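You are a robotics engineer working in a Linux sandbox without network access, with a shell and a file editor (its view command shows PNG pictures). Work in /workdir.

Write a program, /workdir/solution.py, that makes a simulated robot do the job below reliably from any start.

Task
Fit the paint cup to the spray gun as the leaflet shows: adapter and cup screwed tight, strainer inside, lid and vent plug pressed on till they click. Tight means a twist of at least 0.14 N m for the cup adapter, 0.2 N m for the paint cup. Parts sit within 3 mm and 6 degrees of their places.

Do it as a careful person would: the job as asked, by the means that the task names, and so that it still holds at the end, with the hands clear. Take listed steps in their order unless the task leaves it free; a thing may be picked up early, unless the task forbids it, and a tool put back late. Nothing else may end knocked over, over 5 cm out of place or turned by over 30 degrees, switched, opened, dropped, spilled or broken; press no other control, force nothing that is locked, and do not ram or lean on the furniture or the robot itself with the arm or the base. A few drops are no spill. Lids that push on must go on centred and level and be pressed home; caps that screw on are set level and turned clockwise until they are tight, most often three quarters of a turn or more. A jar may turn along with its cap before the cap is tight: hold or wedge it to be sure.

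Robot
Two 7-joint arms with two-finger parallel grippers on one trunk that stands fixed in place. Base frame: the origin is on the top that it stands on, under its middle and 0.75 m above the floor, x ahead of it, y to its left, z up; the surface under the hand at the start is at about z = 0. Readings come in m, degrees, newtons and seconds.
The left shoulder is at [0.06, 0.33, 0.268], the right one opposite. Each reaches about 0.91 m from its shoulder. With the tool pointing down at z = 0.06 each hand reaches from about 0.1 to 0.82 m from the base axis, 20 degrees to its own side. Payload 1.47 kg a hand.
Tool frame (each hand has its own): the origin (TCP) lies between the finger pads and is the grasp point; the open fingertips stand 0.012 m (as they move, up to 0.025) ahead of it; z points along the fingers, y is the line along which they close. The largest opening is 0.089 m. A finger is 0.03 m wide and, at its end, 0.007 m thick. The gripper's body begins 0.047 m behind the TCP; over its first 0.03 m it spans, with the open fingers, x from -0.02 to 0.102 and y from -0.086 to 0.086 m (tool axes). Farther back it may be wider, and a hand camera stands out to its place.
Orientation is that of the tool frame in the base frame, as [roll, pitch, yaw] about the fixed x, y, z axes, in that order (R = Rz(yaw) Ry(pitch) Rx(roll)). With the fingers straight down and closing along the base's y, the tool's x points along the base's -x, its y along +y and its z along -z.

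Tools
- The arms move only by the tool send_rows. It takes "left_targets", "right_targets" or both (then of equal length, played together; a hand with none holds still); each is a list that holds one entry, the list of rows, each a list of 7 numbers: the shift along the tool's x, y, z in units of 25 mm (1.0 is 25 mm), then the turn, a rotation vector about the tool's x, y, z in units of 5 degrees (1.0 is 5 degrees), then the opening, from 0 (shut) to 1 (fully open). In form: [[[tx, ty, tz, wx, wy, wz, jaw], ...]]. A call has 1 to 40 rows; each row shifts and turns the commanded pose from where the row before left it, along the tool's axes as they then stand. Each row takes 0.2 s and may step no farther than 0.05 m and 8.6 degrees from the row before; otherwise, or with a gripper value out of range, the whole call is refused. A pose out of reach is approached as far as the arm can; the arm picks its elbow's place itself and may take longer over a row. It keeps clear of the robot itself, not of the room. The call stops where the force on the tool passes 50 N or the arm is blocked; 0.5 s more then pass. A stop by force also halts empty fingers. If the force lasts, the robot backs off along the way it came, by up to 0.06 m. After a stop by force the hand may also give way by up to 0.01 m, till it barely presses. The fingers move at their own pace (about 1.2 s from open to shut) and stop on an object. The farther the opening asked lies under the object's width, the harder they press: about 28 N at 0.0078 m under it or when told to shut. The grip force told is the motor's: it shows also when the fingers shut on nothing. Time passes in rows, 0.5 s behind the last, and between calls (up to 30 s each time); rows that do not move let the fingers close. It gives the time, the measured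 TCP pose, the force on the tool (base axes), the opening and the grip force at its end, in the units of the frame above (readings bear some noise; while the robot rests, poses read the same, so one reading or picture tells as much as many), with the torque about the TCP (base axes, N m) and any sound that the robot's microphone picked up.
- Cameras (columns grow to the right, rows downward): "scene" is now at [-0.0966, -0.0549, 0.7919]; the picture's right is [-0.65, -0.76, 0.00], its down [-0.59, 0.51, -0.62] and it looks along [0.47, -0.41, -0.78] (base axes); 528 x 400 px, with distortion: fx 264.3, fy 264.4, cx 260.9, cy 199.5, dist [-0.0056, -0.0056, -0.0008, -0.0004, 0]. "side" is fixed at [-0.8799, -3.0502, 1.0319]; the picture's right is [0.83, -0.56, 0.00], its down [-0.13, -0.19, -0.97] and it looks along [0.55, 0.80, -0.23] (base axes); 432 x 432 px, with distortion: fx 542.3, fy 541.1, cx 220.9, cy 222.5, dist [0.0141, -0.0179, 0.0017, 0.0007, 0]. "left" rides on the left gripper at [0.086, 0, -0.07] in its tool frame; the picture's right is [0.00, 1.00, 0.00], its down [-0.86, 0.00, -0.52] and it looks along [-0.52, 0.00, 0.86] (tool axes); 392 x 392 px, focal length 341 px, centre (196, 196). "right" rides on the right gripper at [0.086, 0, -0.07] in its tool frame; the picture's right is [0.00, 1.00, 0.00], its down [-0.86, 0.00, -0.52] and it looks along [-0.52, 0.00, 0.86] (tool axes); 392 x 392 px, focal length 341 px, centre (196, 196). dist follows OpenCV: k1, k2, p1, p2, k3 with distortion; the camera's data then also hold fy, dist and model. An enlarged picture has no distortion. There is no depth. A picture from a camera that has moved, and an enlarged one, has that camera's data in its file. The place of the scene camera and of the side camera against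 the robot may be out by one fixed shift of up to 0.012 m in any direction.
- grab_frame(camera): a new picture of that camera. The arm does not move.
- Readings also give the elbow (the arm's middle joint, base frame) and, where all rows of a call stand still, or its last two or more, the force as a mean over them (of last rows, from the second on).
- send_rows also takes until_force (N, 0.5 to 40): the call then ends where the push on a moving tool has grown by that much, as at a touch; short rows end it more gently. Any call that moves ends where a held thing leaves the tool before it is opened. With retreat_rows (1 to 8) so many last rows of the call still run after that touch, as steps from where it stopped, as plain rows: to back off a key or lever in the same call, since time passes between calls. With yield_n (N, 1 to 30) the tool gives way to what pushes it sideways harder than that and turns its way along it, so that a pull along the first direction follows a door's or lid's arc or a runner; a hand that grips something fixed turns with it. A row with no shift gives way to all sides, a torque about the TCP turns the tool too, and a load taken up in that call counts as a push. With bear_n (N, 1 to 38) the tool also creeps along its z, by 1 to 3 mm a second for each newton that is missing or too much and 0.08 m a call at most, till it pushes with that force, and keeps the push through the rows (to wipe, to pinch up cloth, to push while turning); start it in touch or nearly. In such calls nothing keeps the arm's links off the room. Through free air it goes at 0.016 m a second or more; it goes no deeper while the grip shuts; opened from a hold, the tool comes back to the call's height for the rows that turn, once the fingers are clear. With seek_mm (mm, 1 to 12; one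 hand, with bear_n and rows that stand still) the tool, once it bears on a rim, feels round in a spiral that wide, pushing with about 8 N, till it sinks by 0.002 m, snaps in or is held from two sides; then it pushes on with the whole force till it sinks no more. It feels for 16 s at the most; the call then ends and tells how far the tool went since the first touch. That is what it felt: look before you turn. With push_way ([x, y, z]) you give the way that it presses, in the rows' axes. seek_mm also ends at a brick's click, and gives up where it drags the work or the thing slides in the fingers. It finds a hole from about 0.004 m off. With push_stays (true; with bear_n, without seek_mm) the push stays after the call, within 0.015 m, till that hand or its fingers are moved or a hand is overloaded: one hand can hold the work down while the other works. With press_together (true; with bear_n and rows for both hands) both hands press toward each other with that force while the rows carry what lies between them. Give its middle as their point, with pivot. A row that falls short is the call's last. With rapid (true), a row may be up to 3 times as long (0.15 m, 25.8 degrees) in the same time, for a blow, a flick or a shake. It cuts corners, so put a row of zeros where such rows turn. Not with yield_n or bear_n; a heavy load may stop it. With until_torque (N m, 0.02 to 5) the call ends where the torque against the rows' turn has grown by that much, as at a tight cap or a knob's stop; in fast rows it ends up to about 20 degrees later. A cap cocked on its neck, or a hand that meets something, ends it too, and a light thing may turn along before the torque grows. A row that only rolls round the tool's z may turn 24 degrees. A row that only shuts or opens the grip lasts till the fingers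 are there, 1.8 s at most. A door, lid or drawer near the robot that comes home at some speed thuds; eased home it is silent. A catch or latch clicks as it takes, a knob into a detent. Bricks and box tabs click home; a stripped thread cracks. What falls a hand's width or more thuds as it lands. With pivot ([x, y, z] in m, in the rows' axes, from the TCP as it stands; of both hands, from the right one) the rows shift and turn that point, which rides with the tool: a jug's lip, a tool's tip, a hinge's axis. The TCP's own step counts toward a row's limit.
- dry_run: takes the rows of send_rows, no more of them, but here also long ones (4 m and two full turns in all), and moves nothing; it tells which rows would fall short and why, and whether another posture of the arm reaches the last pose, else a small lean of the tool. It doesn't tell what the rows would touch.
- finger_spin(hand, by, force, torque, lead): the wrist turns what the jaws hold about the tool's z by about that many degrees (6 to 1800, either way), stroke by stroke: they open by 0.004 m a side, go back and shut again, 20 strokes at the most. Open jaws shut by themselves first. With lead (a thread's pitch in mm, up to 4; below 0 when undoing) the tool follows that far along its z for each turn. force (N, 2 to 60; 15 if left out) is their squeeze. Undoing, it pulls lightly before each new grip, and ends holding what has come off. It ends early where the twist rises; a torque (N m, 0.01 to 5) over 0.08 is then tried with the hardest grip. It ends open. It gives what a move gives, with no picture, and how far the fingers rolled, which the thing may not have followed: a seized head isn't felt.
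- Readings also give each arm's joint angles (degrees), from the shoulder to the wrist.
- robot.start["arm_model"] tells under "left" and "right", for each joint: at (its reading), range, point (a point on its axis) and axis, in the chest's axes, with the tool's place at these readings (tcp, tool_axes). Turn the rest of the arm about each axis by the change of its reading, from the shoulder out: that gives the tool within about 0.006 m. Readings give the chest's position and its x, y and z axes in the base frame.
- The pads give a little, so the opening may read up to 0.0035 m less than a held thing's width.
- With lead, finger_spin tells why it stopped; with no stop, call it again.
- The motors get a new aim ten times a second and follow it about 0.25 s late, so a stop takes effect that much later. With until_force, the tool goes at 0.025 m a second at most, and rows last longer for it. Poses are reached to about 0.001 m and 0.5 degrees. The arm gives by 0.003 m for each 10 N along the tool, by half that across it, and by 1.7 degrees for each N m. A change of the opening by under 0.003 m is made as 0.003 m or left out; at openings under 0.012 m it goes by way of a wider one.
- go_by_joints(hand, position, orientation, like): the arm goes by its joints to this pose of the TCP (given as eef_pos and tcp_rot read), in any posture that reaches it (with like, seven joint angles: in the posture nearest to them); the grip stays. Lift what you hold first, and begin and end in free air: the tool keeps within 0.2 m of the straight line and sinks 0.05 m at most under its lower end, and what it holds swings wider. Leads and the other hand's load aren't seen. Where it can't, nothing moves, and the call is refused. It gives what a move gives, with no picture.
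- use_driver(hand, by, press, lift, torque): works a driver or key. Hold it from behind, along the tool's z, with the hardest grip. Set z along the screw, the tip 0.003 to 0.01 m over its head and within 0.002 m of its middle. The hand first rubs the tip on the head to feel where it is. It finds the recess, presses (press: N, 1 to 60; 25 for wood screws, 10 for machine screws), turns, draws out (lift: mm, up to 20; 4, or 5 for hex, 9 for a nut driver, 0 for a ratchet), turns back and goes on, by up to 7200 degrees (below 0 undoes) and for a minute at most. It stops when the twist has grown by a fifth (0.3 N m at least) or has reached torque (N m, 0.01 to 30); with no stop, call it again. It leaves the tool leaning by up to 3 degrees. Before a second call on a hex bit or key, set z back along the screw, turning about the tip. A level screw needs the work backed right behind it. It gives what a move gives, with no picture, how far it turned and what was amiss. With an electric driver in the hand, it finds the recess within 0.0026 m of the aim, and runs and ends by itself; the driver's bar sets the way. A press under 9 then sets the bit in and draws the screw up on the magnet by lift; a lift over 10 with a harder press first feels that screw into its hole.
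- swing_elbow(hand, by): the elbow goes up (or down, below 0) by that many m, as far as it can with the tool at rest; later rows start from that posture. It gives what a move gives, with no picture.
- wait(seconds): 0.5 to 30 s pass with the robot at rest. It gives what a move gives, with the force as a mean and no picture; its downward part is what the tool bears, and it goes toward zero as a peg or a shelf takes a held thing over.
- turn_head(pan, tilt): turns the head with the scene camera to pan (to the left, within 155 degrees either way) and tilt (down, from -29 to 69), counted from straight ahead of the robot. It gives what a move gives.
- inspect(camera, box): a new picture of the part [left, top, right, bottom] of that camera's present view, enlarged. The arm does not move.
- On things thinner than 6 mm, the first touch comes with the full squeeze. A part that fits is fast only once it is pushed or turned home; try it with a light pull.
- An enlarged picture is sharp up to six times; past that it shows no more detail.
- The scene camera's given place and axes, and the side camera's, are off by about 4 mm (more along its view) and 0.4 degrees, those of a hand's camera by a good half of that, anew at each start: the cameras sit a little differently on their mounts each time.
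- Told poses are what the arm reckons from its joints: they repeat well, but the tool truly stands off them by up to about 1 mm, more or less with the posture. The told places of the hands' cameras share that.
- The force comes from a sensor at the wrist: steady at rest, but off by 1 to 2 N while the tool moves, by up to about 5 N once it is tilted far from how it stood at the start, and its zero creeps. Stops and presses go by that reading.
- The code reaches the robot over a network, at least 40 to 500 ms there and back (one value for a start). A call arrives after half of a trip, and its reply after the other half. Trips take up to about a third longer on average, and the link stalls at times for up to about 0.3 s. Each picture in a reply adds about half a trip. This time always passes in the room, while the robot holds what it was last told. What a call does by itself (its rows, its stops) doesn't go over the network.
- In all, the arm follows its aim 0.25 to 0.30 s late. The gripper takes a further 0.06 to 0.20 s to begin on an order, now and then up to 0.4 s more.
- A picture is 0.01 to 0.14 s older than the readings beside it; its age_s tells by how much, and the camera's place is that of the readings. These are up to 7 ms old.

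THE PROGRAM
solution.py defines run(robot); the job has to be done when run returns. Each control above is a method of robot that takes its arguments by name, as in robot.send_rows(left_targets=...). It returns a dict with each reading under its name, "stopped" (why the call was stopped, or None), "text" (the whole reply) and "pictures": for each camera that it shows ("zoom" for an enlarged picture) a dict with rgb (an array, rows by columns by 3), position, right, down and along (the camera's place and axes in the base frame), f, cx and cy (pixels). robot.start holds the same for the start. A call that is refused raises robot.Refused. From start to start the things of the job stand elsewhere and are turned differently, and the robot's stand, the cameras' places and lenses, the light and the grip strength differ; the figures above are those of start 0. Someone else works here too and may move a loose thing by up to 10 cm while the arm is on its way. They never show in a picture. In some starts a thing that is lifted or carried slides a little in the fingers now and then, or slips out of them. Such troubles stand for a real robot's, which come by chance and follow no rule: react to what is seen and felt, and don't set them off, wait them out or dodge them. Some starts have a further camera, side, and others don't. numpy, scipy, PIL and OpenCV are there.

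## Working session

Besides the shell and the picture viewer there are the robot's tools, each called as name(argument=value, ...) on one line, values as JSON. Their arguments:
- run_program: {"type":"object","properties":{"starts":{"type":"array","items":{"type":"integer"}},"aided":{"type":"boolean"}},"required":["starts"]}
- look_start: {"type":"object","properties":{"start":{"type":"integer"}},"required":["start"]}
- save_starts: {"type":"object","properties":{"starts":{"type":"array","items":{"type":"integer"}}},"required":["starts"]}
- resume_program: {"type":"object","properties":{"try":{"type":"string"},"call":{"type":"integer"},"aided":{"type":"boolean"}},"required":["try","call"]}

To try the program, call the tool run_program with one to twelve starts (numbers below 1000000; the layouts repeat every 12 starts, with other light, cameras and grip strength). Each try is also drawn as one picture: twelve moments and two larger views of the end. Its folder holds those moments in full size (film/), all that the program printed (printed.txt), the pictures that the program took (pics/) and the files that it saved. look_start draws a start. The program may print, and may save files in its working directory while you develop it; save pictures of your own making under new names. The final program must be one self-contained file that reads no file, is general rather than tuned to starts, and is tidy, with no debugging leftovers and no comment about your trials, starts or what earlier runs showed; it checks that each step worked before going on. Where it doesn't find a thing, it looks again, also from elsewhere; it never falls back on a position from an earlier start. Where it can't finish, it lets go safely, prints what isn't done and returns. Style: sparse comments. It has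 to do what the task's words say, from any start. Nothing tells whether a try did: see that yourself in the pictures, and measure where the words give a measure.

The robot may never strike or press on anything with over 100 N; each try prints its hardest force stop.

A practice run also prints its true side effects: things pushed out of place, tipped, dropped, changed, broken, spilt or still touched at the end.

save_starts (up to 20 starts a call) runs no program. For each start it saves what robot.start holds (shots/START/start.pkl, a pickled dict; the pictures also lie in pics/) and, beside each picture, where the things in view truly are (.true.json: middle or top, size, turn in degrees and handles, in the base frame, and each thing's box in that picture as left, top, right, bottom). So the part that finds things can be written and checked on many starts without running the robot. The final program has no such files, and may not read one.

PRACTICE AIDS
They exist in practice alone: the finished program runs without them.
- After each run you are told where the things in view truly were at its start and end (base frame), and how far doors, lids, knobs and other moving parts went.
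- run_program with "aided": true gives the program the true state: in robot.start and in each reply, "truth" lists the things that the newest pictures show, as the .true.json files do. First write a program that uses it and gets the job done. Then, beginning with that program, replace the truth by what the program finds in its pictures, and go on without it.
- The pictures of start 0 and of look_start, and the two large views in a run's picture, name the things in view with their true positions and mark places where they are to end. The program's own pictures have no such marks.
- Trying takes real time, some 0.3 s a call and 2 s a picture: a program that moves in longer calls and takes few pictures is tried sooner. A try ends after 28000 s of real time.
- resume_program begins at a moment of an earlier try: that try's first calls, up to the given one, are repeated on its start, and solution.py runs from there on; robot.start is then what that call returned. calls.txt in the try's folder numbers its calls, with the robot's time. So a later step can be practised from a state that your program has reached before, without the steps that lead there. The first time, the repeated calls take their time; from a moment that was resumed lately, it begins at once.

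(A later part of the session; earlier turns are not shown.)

```bash
cd /workdir && cat src/g_find.py src/h_cell.py
```

```text
# ---------------------------------------------------------------- finding things in pictures

TABLE_TINT, BOARD_TINT = np.array([0.27, 0.25]), np.array([0.16, 0.28])
PITCH = 2.5 * MM


def grid(middle, half):
    steps = np.arange(-round(half / PITCH), round(half / PITCH) + 1) * PITCH
    return np.dstack(np.meshgrid(middle[0] + steps, middle[1] + steps, middle[2:], indexing="ij"))


def tint(views, points):
    """The median colour that the views show at these points."""
    colours = np.vstack([view.sample(view.maps[ANY], view.project(points)[0])[view.shows(points)] for view in views])
    return np.median(colours[:, 1:], 0) / 1.3 if len(colours) > 50 else None


def mosaic(views, key, points):
    """How much of a colour the views show, on average, at each point of a level grid."""
    shown = np.array([view.shows(points) for view in views])
    values = np.array([view.sample(view.maps[key], view.project(points)[0]) for view in views])
    return np.float32((shown * values).sum(0) / np.maximum(shown.sum(0), 1))


def matches(views, middle, half, layers, yaws=(0,), count=1):
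    """The best (score, pose) for a pattern of layers (colour, block, rim), each at its block's height."""
    points, scores = grid(middle, half), 0
    for key, block, rim in layers:
        image = mosaic(views, key, points + block.T[2, 3] * Z)
        patch = grid(block.T[2, 3] * Z, np.linalg.norm(np.abs(block.T[:2, 3]) + block.half[:2]) + rim)
        stencils = [(far < 0, (far > 3 * MM) & (far < rim)) for far in (block.distance(patch @ turn(Z, yaw))
                                                                        for yaw in yaws)]
        scores += np.array([cv2.filter2D(image, -1, np.float32(a / a.sum() - b / b.sum()),
                                         borderType=cv2.BORDER_CONSTANT) for a, b in stencils]) / len(layers)
    best, which, found = scores.max(0), scores.argmax(0), []
    for _ in range(count):
        peak = np.unravel_index(best.argmax(), best.shape)
        found.append((best[peak], pose(points[peak], turn(Z, yaws[which[peak]]))))
        best[np.linalg.norm(points - points[peak], axis=2) < 0.03 + layers[0][1].half[0]] = -1
    return found


def find_board(views, middle):
    """The board's pose, or None."""
    score, T = matches(views, middle, 0.45, [(BOARD, box((-155, 155), (-90, 90), (-1, 1)), 0.03)], range(0, 180, 4))[0]
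    fits = [Fit(BOARD_LINES, views, T @ pose(axes=turn(Z, yaw)), [0.01, 0.01, 1e-4, 0.01, 0.01, 3], slack=MM)
            .refine(5 * MM, MM).judge(MM) for yaw in (0, 180)]
    best = max(fits, key=lambda fit: fit.score)
    return best.T if score > 0.3 and best.share > 0.35 else None


def find_gun(views, middle):
    """The pose of the gun's inlet, or None."""
    layers = [(SLATE, box((-47, 87), (-50, 50), (-157, -155)), 0.02), (BLUE, box((-45, -28), (-16, 16), (-20, -18)), 0.012),
              (BLUE, box((75, 87), (-6, 6), (-11, -9)), 0.012)]
    score, T = matches(views, middle * [1, 1, 0] + (BOARD_TOP + INLET_HEIGHT) * Z, 0.35, layers, range(0, 360, 4))[0]
    fit = Fit(GUN_LINES, views, T, [0.01, 0.01, 1e-4, 0.01, 0.01, 3], slack=MM).refine(4 * MM, MM).judge(MM)
    return fit.T if score > 0.3 and fit.share > 0.3 else None


def spots(views, part, middle, half):
    """Places, the likeliest first, where the part's colour shows in about its size."""
    radius = part.width / 2 / MM
    height = 14 if part is LID else radius + 6
    found = matches(views, middle + height * MM * Z, half,
                    [(part.colour, post(radius, (-1, 1)), (radius / 2 + 12) * MM)], count=5)
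    return [(score, T[:3, 3]) for score, T in found if score > 0.12]


def lowered(part, P, supports):
    """The pose at which the part rests on the supports."""
    for _ in range(3):
        P = shifted(P, -Z * room(supports, apply(P, part.shape.rings[::3, :3])))
    return P


def colouring(part, P, views):
    """How well the part's colour shows where it should."""
    ring = [0.4 * part.width * heading(a) + z * Z for a in range(0, 360, 45)
            for z in part.grip.mean() + np.ptp(part.grip) * np.array([-0.35, 0, 0.35])]
    return np.mean([view.sample(view.maps[part.paint], view.project(apply(P, ring))[0]) for view in views])


def filling(part, P, view, offsets):
    """How well the part's colour fills its outline, for each shift of its pose."""
    steps = np.linspace(-0.6, 0.6, 25) * np.hypot(part.shape.height, part.width)
    points = apply(P, part.grip.mean() * Z) + np.array(list(itertools.product(steps, steps))) @ view.T[:3, :2].T
    colours = part.shape.cast(apply(inverse(P), view.eye), unit(points - view.eye) @ P[:3, :3])[1]
    inside = colours >= 0 if part.paint == GREY else np.isin(colours, (part.paint, ANY))
    points = points + offsets[:, None]
    values = (view.sample(view.maps[part.paint], view.project(points)[0]) - 0.5) * view.shows(points)
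    return values @ inside / (inside.sum() + 1)


def identify(part, views, spot, supports):
    """The best fit of the part near a spot, however it lies."""
    fits, offsets = [], grid(np.zeros(3), 0.015 + part.width / 6).reshape(-1, 3)
    for tilt, yaw in [(0, 0), (180, 0)] + list(itertools.product((50, 90, 130), range(0, 360, 30))):
        axes = turn(Z, yaw) @ turn(Y, tilt)
        P = lowered(part, pose(spot + 0.05 * Z - axes[:, 2] * part.grip.mean(), axes), supports)
        liking = sum(filling(part, P, view, offsets) for view in views) - 2 * np.linalg.norm(offsets, axis=1)
        fit = Fit(part.shape, views, shifted(P, offsets[liking.argmax()]), [4 * MM] * 2 + [2 * MM] + [10] * 3)
        fits.append(fit.refine(MM + part.width / 12, 0.6 * MM, 5).judge(0.5 * MM))
    fits.sort(key=lambda fit: -fit.score)
    fits = [fit.refine(MM).judge() for fit in fits[:4]]
    P = max(fits, key=lambda fit: fit.score).T
    for bearing in range(0, 360, 60):
        fit = Fit(part.shape, views, P, [4 * MM] * 3 + [20] * 3, P[:3, :3])
        fits.append(fit.nudge(np.append([0, 0, 0], 0.35 * heading(bearing))).refine(2 * MM).judge())
    P = max(fits, key=lambda fit: fit.score).T
    fits.append(Fit(part.shape, views, part.reversed(P), [4 * MM] * 3 + [20] * 3).refine(1.5 * MM).judge())
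    return max(fits, key=lambda fit: fit.score)


class Clearing:
    """The room round a part that views show to be free: all that lies in front of it or of bare table."""

    CELL = 5 * MM

    def __init__(self, views, skin):
        self.corner = skin.mean(0) * [1, 1, 0] - [0.25, 0.25, 0.03]
        points = self.corner + self.CELL * np.indices((101, 101, 106)).transpose(1, 2, 3, 0)
        free = points[..., 2] < 0
        for view in views:
            bare = np.uint8((np.abs(view.a - view.b) < 0.2) & (np.abs(view.a + view.b - 0.62) < 0.32))
            outline = cv2.convexHull(np.int32(view.project(skin)[0]))
            cv2.polylines(cv2.fillConvexPoly(bare, outline, 1), [outline], True, 1, 7)
            bare = cv2.morphologyEx(bare, cv2.MORPH_OPEN, np.ones((7, 7)))
            free |= view.shows(points) & (view.sample(bare, view.project(points)[0]) > 0.9)
        self.depths = self.CELL * (distance_transform_edt(np.pad(free[1:-1, 1:-1, 1:-1], 1)) - 1.5)
        self.depths[self.depths < -self.CELL] = -1

    def depth(self, points):
        cells = np.clip(np.rint((points - self.corner) / self.CELL).astype(int), 0, np.array(self.depths.shape) - 1)
        return self.depths[tuple(np.moveaxis(cells, -1, 0))]


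# ---------------------------------------------------------------- the work place

SLANTS = [Z] + [turn(heading(a), 28) @ Z for a in range(0, 360, 45)]
SIDES = [turn(heading(a), 45) @ Z for a in range(0, 360, 45)]


class Cell:
    """What is known about the work place, and how the arms get about and look round in it."""

    def __init__(self, robot):
        self.robot, self.arms = robot, [Arm(robot, side) for side in ("right", "left")]
        self.middle = self.board = self.gun = self.clearing = None
        self.places, self.heights, self.fitted = {}, {}, []

    def other(self, arm):
        return self.arms[arm is self.arms[0]]

    def on_gun(self, height):
        return self.gun @ pose(height * Z)

    def set_gun(self, gun):
        """Notes where the gun stands, with what is on it."""
        self.gun = pose([*gun[:2, 3], BOARD_TOP + INLET_HEIGHT], swing(gun[:3, 2], Z) @ gun[:3, :3])
        self.places.update({part: self.on_gun(height) for part, height in self.heights.items()})

    def set_on_gun(self, part, height):
        self.heights[part], self.places[part] = height, self.on_gun(height)

    def park(self, arm):
        """An upright posture with the shoulder's bulge turned away from the work."""
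        toward = self.middle - arm.chain.shoulder
        bearing = np.degrees(np.arctan2(toward[1], toward[0])) * arm.chain.axes[0, 2]
        return np.radians([min(bearing + 90, 150), -35, 0, 65, 0, 55, np.clip(np.degrees(arm.q[6]), -120, 120)])

    def is_parked(self, arm):
        return np.abs(arm.q - self.park(arm)) @ Chain.LEVERS < 0.3

    def supports(self):
        lid = LID.blocks[:1] if LID in self.fitted else []
        return [TABLE, BOARD_BLOCKS[0].moved(self.board), GUN_BLOCKS[0].moved(self.gun)] + placed(lid, self.on_gun(LID.seat))

    def things(self, without=None):
        blocks = [TABLE] + MAST
        if self.gun is not None:
            blocks += placed(BOARD_BLOCKS, self.board) + placed(GUN_BLOCKS, self.gun)
        for part, P in self.places.items():
            blocks += placed(part.blocks, P) if part is not without else []
        return blocks

    def stands(self):
        return [block for arm in self.arms for block in arm.chain.berth]

    @staticmethod
    def bodies(*arms):
        return [block for arm in arms for block in arm.blocks() + arm.chain.stand]

    def beyond(self):
        """The room round the work area that has not been looked at, where the arms stay high."""
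        blocks = [box((255, 900), (-900, 900), (0, 140)), box((300, 900), (-900, 900), (0, 290)),
                  box((-30, 900), (320, 1500), (0, 100)), box((120, 900), (540, 1500), (0, 440)),
                  box((290, 900), (480, 1500), (0, 1200))]
        if self.gun is None:
            blocks.append(box((-900, 900), (-900, 900), (0, 190)))
        return [Block(shifted(block.T, self.middle * [1, 1, 0]), block.half, clearing=self.clearing) for block in blocks]

    def obstacles(self, arm, without=None):
        other = self.other(arm)
        return self.things(without) + self.beyond() + other.berth(None if self.is_parked(other) else self.park(other))

    def travel(self, arm, q=None):
        """Takes an arm to a posture once the other is parked, or parks it."""
        other = self.other(arm)
        if q is None:
            q = self.park(arm)
        elif not self.is_parked(other):
            self.travel(other)
        for attempt in range(3):
            blocks = self.obstacles(arm)
            try:
                return arm.follow(arm.chain.route(arm.q, q, blocks, arm.balls(), RANDOM))
            except Trouble as trouble:
                if attempt == 2 or isinstance(trouble, Slip):
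                    raise

    def face(self, arm, points, distance, directions, without=None):
        """Brings the hand's camera to where it best sees the points, from one of the directions."""
        cameras = np.array([pose(points.mean(0) + distance * d, swing(Z, -d) @ turn(Z, roll))
                            for d in directions for roll in range(0, 360, 45)])
        past_load = pose(axes=turn(X, -17 if arm.part else 0))
        cost, q, which = postures(arm, cameras @ past_load @ inverse(CAMERA), self.obstacles(arm), arm.balls(),
                                  3 + 24 // len(directions), with_hand=True)
        if not len(q):
            raise Trouble("no place to look from")
        cost, q, which = cost[:80], q[:80], which[:80]
        eyes = cameras[which, None, None, :3, 3]
        sight = points[:, None] + np.linspace(0.1, 0.9, 18)[:, None] * (eyes - points[:, None])
        hidden = room(self.things(without) + arm.chain.stand, sight) < 5 * MM
        hidden |= (mutual(sight, arm.chain.links(q)[1][:, None, :13]) < Chain.RADII[:13]).any((2, 3))
        self.travel(arm, q[np.argmin(cost + 4 * hidden.mean(1))])

    def nearest(self, point):
        """The arm to look with: the one near the point, unless the other would have to be parked with a load."""
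        return min(self.arms, key=lambda arm: np.linalg.norm(arm.chain.shoulder - point) + (arm.part is None)
                   + 0.2 * self.is_parked(arm))

    def ready(self, arm):
        """Gets a camera ready for use, over the work area."""
        if not arm.calibrated:
            self.face(arm, self.middle[None], 0.45, SLANTS)
            arm.calibrate()
            view = arm.look()
            if self.board is None:
                colour, wanted = tint([view], grid(self.middle, 0.25)), TABLE_TINT
            else:
                colour, wanted = self.board_tint([view.hide(self.things(), 3 * MM)]), BOARD_TINT
            arm.white = arm.white + (0 if colour is None else colour - wanted)

    def board_tint(self, views):
        return tint(views, apply(self.board, grid(5 * MM * Z, 0.08) * [1.8, 1, 1]))

    def find_work_area(self):
        """Finds roughly where the board lies, with the head's camera."""
        picture = self.robot.start["pictures"]["scene"]
        for pan in (0, -45, 45, -80, 80, None):
            view = View(picture, camera_of(picture)).hide(MAST[:3] + self.bodies(*self.arms))
            colour = tint([view], grid(0.3 * X, 0.35))
            view.balance(np.zeros(2) if colour is None else colour - TABLE_TINT)
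            score, T = matches([view], 0.3 * X + BOARD_TOP * Z, 0.7, [(BOARD, post(90, (-1, 1)), 0.2)])[0]
            if score > 0.2:
                self.middle = T[:3, 3]
                return
            if pan is not None:
                self.robot.turn_head(pan=pan, tilt=60)
                picture = self.robot.grab_frame(camera="scene")["pictures"]["scene"]
        raise Trouble("the board is not to be seen")

    def overview(self, arm, offsets):
        """Views from high over the work area, as far as the arm can take them."""
        views = []
        for offset in offsets:
            points = grid(self.middle + offset + 0.02 * Z, 0.12)[::24, ::24].reshape(-1, 3)
            for directions in ([Z], SLANTS):
                with contextlib.suppress(Trouble):
                    self.face(arm, points, 0.5, directions)
                    views.append(arm.look().hide(MAST + self.bodies(self.other(arm)) + arm.load(), 5 * MM))
                    break
        return views

    def survey(self):
        """Looks over the work area, finds the board and the gun, and returns the views."""
        arm = self.nearest(self.middle)
        self.ready(arm)
        views = self.overview(arm, [0 * X]) or self.overview(arm, [0.1 * X, 0.1 * Y, -0.1 * Y])
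        if not views:
            raise Trouble("there is no place to look from")
        for offsets in ([0.19 * Y, -0.19 * Y], [0.1 * X, 0.1 * Y - 0.05 * X, -0.1 * Y - 0.05 * X]):
            board = find_board(views, self.middle)
            self.middle = self.middle if board is None else board[:3, 3]
            views += self.overview(arm, offsets)
            board = find_board(views, self.middle)
            gun = None if board is None else find_gun(views, board[:3, 3])
            if gun is not None:
                self.middle, self.board = board[:3, 3], board
                self.set_gun(gun)
                mounted = [block for part in self.heights for block in placed(part.blocks, self.places[part])]
                return [view.hide(placed(GUN_BLOCKS, gun) + mounted, 3 * MM) for view in views]
        raise Trouble("the gun is not to be seen")

    def close_views(self, part, spot, directions, parallax, views=()):
        """Adds two close views of a spot, from directions that differ by the parallax."""
        arm, views = self.nearest(spot), list(views)
        self.ready(arm)
        for _ in range(2):
            fresh = [d for d in directions if all(angle(d, view.eye - spot) > parallax for view in views)]
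            self.face(arm, spot + part.width / 2 * np.array([X, Y, -X, -Y]), 0.27, fresh or directions, part)
            views.append(arm.look(spot, 1.25 * max(part.shape.height, part.width) + 0.035).hide(self.things(part)))
        return views

    def examine(self, part, spot):
        """The part's pose if it lies at the spot, from two close looks or, in doubt, four; or None."""
        views = self.close_views(part, spot, SLANTS, 24)
        fit = identify(part, views, spot, self.supports())
        if part.sure - 0.3 < fit.share < part.sure and colouring(part, fit.T, views) > 0.3:
            spot = apply(fit.T, part.grip.mean() * Z)
            with contextlib.suppress(Trouble):
                views = self.close_views(part, spot, SLANTS + SIDES, 24, views)
                fit = identify(part, views, spot, self.supports())
        if fit.share > part.sure - 0.15 and colouring(part, fit.T, views) > 0.5:
            return self.rested(part, fit.T)
        return None

    def scan(self, part):
        """Looks from all sides at a part that lies outside the work area, to learn what room there is round it."""
        skin, views = apply(self.places[part], part.skin), []
        arm = self.nearest(skin[0])
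        self.ready(arm)
        for directions in [[Z]] + [SIDES[k:k + 2] + SLANTS[k + 1:k + 3] for k in range(0, 8, 2)]:
            for distance in (0.45, 0.6):
                with contextlib.suppress(Trouble):
                    self.face(arm, skin[::9], distance, directions, part)
                    views.append(arm.look().hide(self.bodies(self.other(arm))))
                    break
        self.clearing = Clearing(views, skin)

    def find_on_gun(self, part):
        """Looks whether the part is on the gun, upright or not, and notes how."""
        guesses = [self.on_gun(height) for height in (part.seat, part.rest, part.entry)]
        guesses += [self.on_gun(part.entry + height) @ pose(axes=DOWN) for height in (part.grip[1], part.shape.height)]
        views = self.close_views(part, apply(guesses[1], part.grip.mean() * Z), SIDES, 50)
        fit = max((best_fit(part.shape, views, P, [5, 5, 3, 8, 8, 0.01]) for P in guesses), key=lambda f: f.score)
        if fit.share < 0.5 or colouring(part, fit.T, views) < 0.5:
            return False
        foot = apply(inverse(self.gun), fit.T[:3, 3])
        if angle(fit.T[:3, 2], Z) < 4.5 and foot[2] < part.inside and np.hypot(*foot[:2]) < 5 * MM:
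            self.set_gun(shifted(self.gun, (fit.T[:3, 3] - self.gun[:3, 3])))
            self.set_on_gun(part, np.clip(foot[2], part.seat, part.rest))
        else:
            self.places[part] = fit.T
        return True

    def is_seated(self, P):
        holders = apply(self.board, [(x * MM, y * MM, 0) for x, y, *_ in HOLDERS])
        near = np.linalg.norm((holders - P[:3, 3])[:, :2], axis=1).min() < 6 * MM
        return abs(P[2, 2]) > 0.96 and (near or P[2, 3] > 0.1)

    def rested(self, part, P):
        """The seen pose, put right by the knowledge that the part rests on something."""
        if self.is_seated(P):
            return P
        axis, centre = P[:3, 2], pose(apply(P, part.shape.middle))
        for level in (np.sign(axis[2]) * Z, axis * [1, 1, 0]):
            if angle(axis, level) < 3:
                P = centre @ pose(axes=swing(axis, level)) @ inverse(centre) @ P
        low = lowered(part, P, self.supports())
        return low if apart(low, P)[0] < 4.5 * MM else P

    def locate(self, part, views):
        """Finds a loose part in the views, or in further ones."""
        self.places.pop(part, None)
        tried = []
        for offsets in ([], [0.33 * Y, -0.33 * Y, 0.16 * X], [0.2 * Y - 0.15 * X, -0.2 * Y - 0.15 * X]):
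            for offset in offsets:
                arm = self.nearest(self.middle + offset)
                self.ready(arm)
                views = views + self.overview(arm, [offset])
            found = spots(views, part, self.middle * [1, 1, 0], 0.6)
            if LID in self.fitted:
                found += spots(views, part, apply(self.places[LID], LID.grip[1] * Z), 0.03)[:1]
            if part is CUP:
                holder = apply(self.board, np.array([*HOLDERS[3][:2], 50]) * MM)
                found.append((mosaic(views, GREY, grid(holder, 0.015)).mean() - 0.15, holder))
            found.sort(key=lambda f: 1.5 * np.linalg.norm(f[1] - self.middle) - f[0])
            for _, spot in [f for f in found if all(np.linalg.norm(f[1] - old) > 0.02 for old in tried)][:3]:
                tried.append(spot)
                try:
                    P = self.examine(part, spot)
                except Trouble:
                    continue
                if P is not None:
                    self.places[part] = P
                    return
        raise Trouble(f"the {part.name} is not to be found")
```

```bash
cd /workdir && cat src/a_geometry.py src/b_models.py
```

```text
"""Fits the cup adapter, strainer, paint cup, lid and vent plug to the spray gun."""
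import collections
import contextlib
import functools
import itertools

import cv2
import numpy as np
from scipy.ndimage import distance_transform_edt
from scipy.sparse.csgraph import dijkstra
from scipy.spatial.transform import Rotation

MM = 0.001
X, Y, Z = np.eye(3)
DOWN = np.diag([-1.0, 1.0, -1.0])


class Trouble(Exception):
    """A step did not work out as planned."""


class Refusal(Trouble):
    """The robot would not make a move."""


class Slip(Trouble):
    """The held part has left the hand."""


# ---------------------------------------------------------------- geometry

def unit(v):
    v = np.asarray(v, float)
    return v / (np.linalg.norm(v, axis=-1, keepdims=True) + 1e-12)


def turn(axis, degrees):
    return Rotation.from_rotvec(np.radians(degrees) * unit(axis)).as_matrix()


def pose(position=(0, 0, 0), axes=np.eye(3)):
    T = np.eye(4)
    T[:3, :3], T[:3, 3] = axes, position
    return T


def apply(T, points):
    return np.asarray(points) @ T[:3, :3].T + T[:3, 3]


def apply_all(poses, points):
    return points @ poses[..., :3, :3].swapaxes(-1, -2) + poses[..., None, :3, 3]


def mutual(a, b):
    squares = (a * a).sum(-1)[..., None] + (b * b).sum(-1)[..., None, :] - 2 * a @ b.swapaxes(-1, -2)
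    return np.sqrt(np.maximum(squares, 0))


def inverse(T):
    return pose(-T[:3, :3].T @ T[:3, 3], T[:3, :3].T)


def shifted(T, by):
    return pose(T[:3, 3] + by, T[:3, :3])


def angle(a, b):
    return np.degrees(np.arccos(np.clip(unit(a) @ unit(b), -1, 1)))


def swing(a, b):
    """The least turn that takes direction a to direction b."""
    axis = np.cross(a, b)
    if np.linalg.norm(axis) < 1e-8:
        axis = np.cross(a, [0.6, 0.8, 0.01])
    return turn(axis, angle(a, b))


def apart(A, B):
    spin = Rotation.from_matrix(A[:3, :3].T @ B[:3, :3]).magnitude()
    return np.linalg.norm(A[:3, 3] - B[:3, 3]), np.degrees(spin)


def between(A, B, share):
    spin = Rotation.from_matrix(A[:3, :3].T @ B[:3, :3]).as_rotvec()
    return pose(A[:3, 3] + share * (B[:3, 3] - A[:3, 3]),
                A[:3, :3] @ Rotation.from_rotvec(share * spin).as_matrix())


def heading(degrees):
    return turn(Z, degrees) @ X


def ramp(value, low, high):
    return np.clip((value - low) / (high - low), 0, 1)


# ---------------------------------------------------------------- shapes (mm)

ANY, RED, YELLOW, BLUE, GREY, DARK, BOARD, SLATE, PALE = range(9)


class Lines:
    """Straight edges: (from, to, a direction away from the solid, colour)."""

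    def __init__(self, lines, middle=(0, 0, 0), spacing=1.0):
        self.middle = np.array(middle) * MM
        rows = []
        for start, end, out, key in lines:
            start, end = np.array(start, float), np.array(end, float)
            count = max(2, int(np.linalg.norm(end - start) / spacing))
            run = (end - start) / count
            rows += [((start + (k + 0.5) * run) * MM, run * MM, out, key) for k in range(count)]
        self.points, self.tangents, self.outs, self.keys = (np.array(v) for v in zip(*rows))

    def outline(self, eye):
        return facing(eye, self.points, self.tangents, self.outs, self.keys)


def loop(corners, z, key):
    """The edges round a level polygon whose corners run anticlockwise."""
    corners = np.array([(x, y, z) for x, y in corners], float)
    return [(a, b, unit(np.cross(b - a, Z)), key) for a, b in zip(corners, np.roll(corners, -1, 0))]


def rectangle(x, y):
    return [(x[0], y[0]), (x[1], y[0]), (x[1], y[1]), (x[0], y[1])]


def facing(eye, points, tangents, outs, keys):
    """Outline points with normals square to the line of sight, and their lengths as seen."""
    normals = np.cross(tangents, unit(points - eye))
    lengths = np.linalg.norm(normals, axis=1)
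    normals = unit(normals) * np.where((normals * outs).sum(1) < 0, -1, 1)[:, None]
    return points, normals, keys, lengths


def tip_of(opening):
    """How far the fingertips stand ahead of the TCP."""
    return np.sqrt(0.055 ** 2 - (opening / 2 - 0.009) ** 2) - 0.030


class Turned:
    """A solid of revolution: profile corners (z, radius, colour of the face that follows)."""

    def __init__(self, profile, spacing=0.8):
        self.z, self.r = (np.array([corner[k] for corner in profile]) * MM for k in (0, 1))
        self.colours = np.array([corner[2] for corner in profile])
        self.height, self.radius = self.z.max(), self.r.max()
        self.middle = Z * (self.z.min() + self.height) / 2
        self.spacing = spacing * MM
        rings = []
        for z, r in zip(self.z, self.r):
            if r > 0:
                count = int(2 * np.pi * r / self.spacing)
                a = np.arange(count) * 2 * np.pi / count
                out = np.stack([np.cos(a), np.sin(a), 0 * a], 1)
                rings.append(np.hstack([r * out + z * Z, np.cross(Z, out) * self.spacing]))
        self.rings = np.vstack(rings)

    def cast(self, eye, rays):
        """Distance to and colour of the first face that each ray meets."""
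        z0, z1, r0, r1 = self.z[:-1], self.z[1:], self.r[:-1], self.r[1:]
        flat = z0 == z1
        slope = (r1 - r0) / np.where(flat, 1, z1 - z0)
        dz, at_eye = rays[:, 2:], r0 + slope * (eye[2] - z0)
        a = 1 - dz ** 2 - (slope * dz) ** 2
        b = rays[:, :2] @ eye[:2, None] - at_eye * slope * dz
        with np.errstate(all="ignore"):
            root = np.sqrt(b * b - a * (eye[:2] @ eye[:2] - at_eye ** 2))
            t = np.where(flat, (z0 - eye[2]) / dz, np.stack([(-b - root) / a, (-b + root) / a]))
            r = np.hypot(eye[0] + t * rays[:, :1], eye[1] + t * rays[:, 1:2])
            within = np.where(flat, (r - r0) * (r - r1), (eye[2] + t * dz - z0) * (eye[2] + t * dz - z1)) <= 0
        t = np.where(within, t, np.inf).min(0)
        return t.min(1), np.where(np.isfinite(t.min(1)), self.colours[t.argmin(1)], -1)

    def outline(self, eye):
        pieces = [self.rings]
        away, bearing = np.hypot(eye[0], eye[1]), np.arctan2(eye[1], eye[0])
        for z0, z1, r0, r1 in zip(self.z, self.z[1:], self.r, self.r[1:]):
            at_eye = r0 + (r1 - r0) * (eye[2] - z0) / max(z1 - z0, 1e-9)
            if z1 - z0 > MM and abs(at_eye) < away:
                count = int((z1 - z0) / self.spacing) + 1
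                for a in bearing + np.arccos(at_eye / away) * np.array([-1, 1]):
                    out = np.array([np.cos(a), np.sin(a), 0])
                    start, run = r0 * out + z0 * Z, ((r1 - r0) * out + (z1 - z0) * Z) / count
                    points = start + (np.arange(count) + 0.5)[:, None] * run
                    pieces.append(np.hstack([points, np.tile(run, (count, 1))]))
        points, tangents = np.hsplit(np.vstack(pieces), 2)
        _, normals, _, lengths = facing(eye, points, tangents, points - self.middle, None)
        far = np.linalg.norm(points - eye, axis=1)
        (t_in, inner), (t_out, outer) = (self.cast(eye, unit(points + k * 0.15 * MM * normals - eye))
                                         for k in (-1, 1))
        seen = self.cast(eye, unit(points - eye))[0] > far - 0.3 * MM
        seen &= np.maximum(t_in, t_out) > far - 0.3 * MM
        differ = (inner != outer) & (inner != ANY) & (outer != ANY)
        vivid = [np.isin(side, (RED, YELLOW, BLUE)) & differ for side in (inner, outer)]
        keys = np.where(vivid[0], inner, np.where(vivid[1], outer, ANY))
        normals = normals * np.where(vivid[1] & ~vivid[0], -1, 1)[:, None]
        lengths = lengths * np.where(inner == outer, 0.5, 1)
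        return points[seen], normals[seen], keys[seen], lengths[seen]


class Block:
    """A box, or with is_round a cylinder about z, less a clearing in it and grown by pad."""

    def __init__(self, T, half, is_round=False, pad=0.0, clearing=None):
        self.T, self.half, self.is_round, self.pad = T, np.array(half, float), is_round, pad
        self.inverse, self.clearing = inverse(T), clearing

    def moved(self, T):
        return Block(T @ self.T, self.half, self.is_round, self.pad)

    def grown(self, by):
        return Block(self.T, self.half, self.is_round, self.pad + by, self.clearing)

    def distance(self, points):
        local = np.abs(apply(self.inverse, points))
        if self.is_round:
            local[..., 0], local[..., 1] = np.hypot(local[..., 0], local[..., 1]), 0
        x, y, z = (local[..., k] - self.half[k] for k in range(3))
        gap = np.sqrt(np.maximum(x, 0) ** 2 + np.maximum(y, 0) ** 2 + np.maximum(z, 0) ** 2)
        gap += np.minimum(np.maximum(np.maximum(x, y), z), 0)
        return (np.maximum(gap, self.clearing.depth(points)) if self.clearing else gap) - self.pad

    def entry(self, eye, rays, margin):
        """How far each ray runs before it enters."""
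        normals = np.array([heading(a) for a in range(0, 180, 30 if self.is_round or self.pad else 90)] + [Z])
        if self.pad:
            normals = np.vstack([normals, unit(normals[:6:2] + Z), unit(normals[:6:2] - Z)])
        half = self.half[[0] * 6 + [2]] if self.is_round else np.abs(normals) @ self.half
        half = half + self.pad + margin
        start, run = normals @ apply(self.inverse, eye), rays @ (self.T[:3, :3] @ normals.T) + 1e-12
        middle, reach = -start / run, half / np.abs(run)
        near, far = (middle - reach).max(-1), (middle + reach).min(-1)
        return np.where((near < far) & (near > 0), near, np.inf)


def box(x, y, z):
    spans = np.array([x, y, z]) * MM
    return Block(pose(spans.mean(1)), np.ptp(spans, axis=1) / 2)


def post(radius, z, x=0.0, y=0.0):
    return Block(pose(np.array([x, y, np.mean(z)]) * MM), np.array([radius, radius, np.ptp(z) / 2]) * MM, True)


def rod(start, end, radius):
    start, end = np.array(start), np.array(end)
    return Block(pose((start + end) / 2, swing(Z, end - start)), Z * np.linalg.norm(end - start) / 2, pad=radius)


def placed(blocks, T):
    return [block.moved(T) for block in blocks]


def away(blocks, points):
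    return np.min([block.distance(points) for block in blocks], 0)


def room(blocks, points, radii=0.0):
    """The least gap between the blocks and each set of balls, (..., n, 3) with radii (n); at most 5 cm."""
    least = np.full(points.shape[:-1], 0.05) + radii
    flat = points.reshape(-1, 3)
    if len(flat):
        low, high = flat.min(0), flat.max(0)
        middle, extent = (low + high) / 2, np.linalg.norm(high - low) / 2 + np.max(radii) + 0.05
        for block in blocks:
            if block.distance(middle) < extent:
                least = np.minimum(least, block.distance(points))
    return (least - radii).min(-1)


class Part:
    """A part, with z up as mounted from its lowest point.

    The heights of that point over the inlet are: where it meets the part below, where it is safely
    in, where it rests loose, and its seat. A sure sighting has this share of its outline on edges.
    """

    def __init__(self, name, colour, profile, bulk, grip, heights, sure=0.69, twist=0.0, click=False):
        self.name, self.colour, self.sure, self.twist, self.click = name, colour, sure, twist, click
        self.profile, self.paint = profile, colour if colour in (RED, YELLOW, BLUE) else GREY
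        self.shape = Turned(profile, 0.8 if max(r for _, r, _ in profile) < 20 else 1.6)
        self.blocks = [post(r, (z0, z1)) for z0, z1, r in bulk]
        self.grip, self.width = np.array(grip[:2]) * MM, 2 * grip[2] * MM
        self.entry, self.inside, self.rest, self.seat = np.array(heights) * MM
        around = np.array([heading(a) for a in range(0, 360, 20)])
        self.skin = np.vstack([(around * r + Z * z) * MM for z0, z1, r in bulk
                               for z in np.linspace(z0, z1, 2 + int((z1 - z0) / 15))])

    def reversed(self, P):
        return P @ pose(2 * self.grip.mean() * Z, DOWN)


ADAPTER = Part("cup adapter", BLUE,
               [(0, 0, GREY), (0, 5.7, GREY), (7.7, 5.7, BLUE), (7.7, 12.25, BLUE), (23.4, 12.25, BLUE),
                (23.4, 7.7, GREY), (32.4, 8, GREY), (32.4, 5.85, GREY), (31.6, 5, GREY), (23.4, 5, BLUE),
                (23.4, 0, BLUE)],
               bulk=[(0, 8, 5.7), (8, 24, 12.4), (24, 33, 8.1)], grip=(8, 24, 12.4),
               heights=(0, -1.5, -3, -7.6), sure=0.56, twist=0.14)
STRAINER = Part("paint strainer", YELLOW,
                [(1, 0, GREY), (1, 4.45, GREY), (4.7, 4.45, YELLOW), (5.4, 4.45, GREY), (11.7, 4.45, YELLOW),
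                 (12.5, 4.45, GREY), (17.7, 4.45, YELLOW), (19.1, 4.45, YELLOW), (19.1, 6.75, YELLOW),
                 (20.4, 6.75, YELLOW), (20.4, 5.45, YELLOW), (32.5, 5.45, ANY), (32.5, 0, ANY)],
                bulk=[(0, 19, 4.5), (19, 20.5, 6.8), (20.5, 33, 5.5)], grip=(21, 33, 5.5),
                heights=(25, 14, 6, 6), sure=0.62)
CUP = Part("paint cup", PALE,
           [(0, 0, GREY), (0, 11, GREY), (12, 11, GREY), (27.8, 28.1, GREY), (83.9, 28.1, GREY), (83.9, 26, GREY),
            (28, 26, GREY), (14, 8, GREY), (14, 0, GREY)],
           bulk=[(0, 14, 12), (14, 21, 20), (21, 84, 28)], grip=(30, 84, 28),
           heights=(39, 27, 21, 16), twist=0.2)
LID = Part("cup lid", SLATE,
           [(0, 0, DARK), (0, 30.1, DARK), (11.4, 30.1, DARK), (11.4, 7.55, DARK), (15, 7.55, DARK), (15, 4.3, DARK),
            (13.9, 3.2, DARK), (9, 3.2, DARK), (9, 0, DARK)],
           bulk=[(0, 11.5, 30.3), (11.5, 15, 7.6)], grip=(0, 11.5, 30.3),
           heights=(100, 95, 92, 91), click=True)
PLUG = Part("vent plug", RED,
            [(0.2, 0, RED), (0.2, 2, RED), (1.2, 2.95, RED), (7.2, 2.95, RED), (7.2, 7.37, RED), (17.7, 7.37, RED),
             (19, 6.3, RED), (19, 0, RED)],
            bulk=[(0, 7, 3), (7, 19, 7.5)], grip=(7, 19, 7.5),
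            heights=(106, 103.5, 100, 99), click=True)
PARTS = [ADAPTER, STRAINER, CUP, LID, PLUG]

# The gun's frame has its origin in the inlet's mouth and the nozzle towards -x.
INLET_HEIGHT = 168 * MM
INLET = Turned([(-12.5, 9.5, GREY), (0, 9.5, GREY), (0, 7.15, GREY), (-1, 6.15, GREY), (-12.8, 6.15, GREY),
                (-12.8, 0, GREY)], 0.6)
GUN_BLOCKS = [box((-48, 88), (-50, 50), (-168, -156)),
              Block(pose([0.059, 0, -0.098], turn(Y, -6.4)), [0.016, 0.013, 0.058]),
              box((8, 40), (-6, 6), (-99, -40)), box((-29, 67), (-12.5, 12.5), (-41, -13)),
              box((20, 67), (-12, 12), (-41, -3)), box((67, 88), (-7, 7), (-39, -6)), box((31, 60), (-3, 3), (-3, 12)),
              post(9.5, (-13, 0)), box((-48, -28), (-17, 17), (-44, -10)), box((-58, -48), (-5, 5), (-40, -14))]

GUN_LINES = Lines(loop(rectangle((-47.5, 87.5), (-50, 50)), -156, GREY), (20, 0, -156), 3)

BOARD_TOP = 8 * MM
HOLDERS = [(-128.5, 45.8, 11, 6, 10), (-128.4, -39.1, 9.5, 4.7, 21), (-50.5, -65.1, 8.3, 3.3, 9),
           (123.2, 56.8, 16.5, 11.5, 10)]
BOARD_BLOCKS = [box((-155, 155), (-90, 90), (-30, 0))] + [post(r, (-1, h), x, y) for x, y, r, _, h in HOLDERS]

BOARD_LINES = Lines(loop(rectangle((-155, 155), (-90, 90)), 0, BOARD) + [
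    line for x, y, _, bore, height in HOLDERS
    for line in loop([(x, y) + bore * heading(a)[:2] for a in range(0, 360, 30)], height, DARK)], spacing=3)

TABLE = box((-3000, 3000), (-3000, 3000), (-500, 0))
MAST = [post(54, (0, 55)), post(40, (50, 90)), box((-110, 73), (-27, 27), (83, 108)),
        rod([-0.01, 0, 0.11], [-0.15, 0, 0.72], 0.022), box((-190, -60), (-90, 90), (700, 830))]


CAMERA = pose([0.086, 0, -0.07], turn(Y, -31.15) @ turn(Z, 90))
WIDEST = 0.0887
# Sections of the gripper's body: distance behind the TCP, half thickness, half width, squareness.
HOUSING = np.array([(47, 20, 50, 6), (62, 23, 53, 5), (85, 27, 53, 3.5), (120, 33, 49, 2.5), (150, 38, 44, 2.2),
                    (170, 39, 39, 2)])


def hand_blocks(opening):
    """The hand in tool axes: the fingers, and what lies behind them."""
    half, tip = opening / 2 / MM, tip_of(opening) / MM
    knuckle = 54 + 34 * (opening / 0.089) ** 0.8
    fingers = []
    for side in (-1, 1):
        fingers += [box((-16, 16), (side * half, side * (half + 7)), (tip - 39, tip)),
                    box((-9, 9), (side * (half + 7), side * (half + 13.5)), (tip - 39, tip - 8)),
                    box((-15, 15), (side * (half + 1), side * (half + 17)), (-50, tip - 38))]
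    return fingers, [box((-9, 9), (-knuckle, knuckle), (-85, tip - 54)),
                     box((-28, 28), (-53, 53), (-95, -47)), box((-37, 37), (-52, 52), (-160, -95)),
                     box((-59, -30), (-19, 19), (-121, -79)), box((30, 80), (-6, 6), (-127, -85)),
                     box((72, 113), (-17, 17), (-100, -64))]


def finger_lines(opening):
    """The fingers' edges that the hand's own camera sees, in tool axes."""
    half, tip = opening / 2 / MM + 0.05, tip_of(opening) / MM
    lines = []
    for s in (-1, 1):
        back = s * (half + 6.77)
        lines += [((-11, s * half, tip - 1.44), (11, s * half, tip - 1.44), -s * Y, DARK),
                  ((-13.97, s * half, tip - 33), (-13.97, s * half, tip - 5), -s * Y, DARK),
                  ((16.53, back, tip - 12), (16.53, back, tip - 4), s * Y, DARK),
                  ((15.53, s * (half + 2.6), tip - 1.51), (15.53, s * (half + 5.3), tip - 1.51), Z, DARK)]
    return Lines(lines, CAMERA[:3, 3] / MM, 0.7)


def surface(blocks, spacing):
    """Points all over the faces of boxes."""
    points = []
    for block in blocks:
        grid = np.array(list(itertools.product(*(np.linspace(-h, h, 2 + int(2 * h / spacing)) for h in block.half))))
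        points.append(apply(block.T, grid[(np.abs(grid) > block.half - 1e-9).any(1)]))
    return np.vstack(points)


def housing(opening, spacing):
    """Points all over the gripper's body and knuckles."""
    back = np.linspace(47, 170, 2 + int(123 * MM / spacing))[:, None]
    a, b, n = (np.interp(back, HOUSING[:, 0], HOUSING[:, k]) for k in (1, 2, 3))
    around = np.linspace(0, 2 * np.pi, 4 * int(0.1 / spacing), endpoint=False)
    x, y = np.cos(around), np.sin(around)
    size = (np.abs(x) ** n + np.abs(y) ** n) ** (-1 / n)
    rings = np.dstack([a * size * x, b * size * y, -back + 0 * x])
    half, tip, share = opening / 2 / MM, tip_of(opening) / MM, opening / WIDEST
    bends = [(half + 13, tip - 40), (half + 32, tip - 55), (53 + 35 * share ** 0.8, -36 - 30 * share ** 1.25),
             (53, -52 - 36 * share ** 0.6)]
    knuckles = [(x, side * y, z) for start, end in zip(bends, bends[1:]) for x in (-8, 8) for side in (-1, 1)
                for y, z in np.linspace(start, end, 2 + int(0.04 / spacing))]
    return np.vstack([*rings, rings[0] * [0.4, 0.4, 1], knuckles]) * MM


def hand_balls(opening, fine, load=np.zeros((0, 3))):
    """The hand and its load as points in tool axes, with the gap that each should keep."""
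    fingers, body = hand_blocks(opening)
    fingers, spacing = surface(fingers, 0.0055 if fine else 0.022), 0.011 if fine else 0.025
    body = np.vstack([housing(opening, spacing), surface(body[3:], spacing)])
    gaps = np.array([0.7, 3.5, 2] if fine else [6, 11, 8]) * MM
    return np.vstack([fingers, body, load]), np.repeat(gaps, [len(fingers), len(body), len(load)])
```

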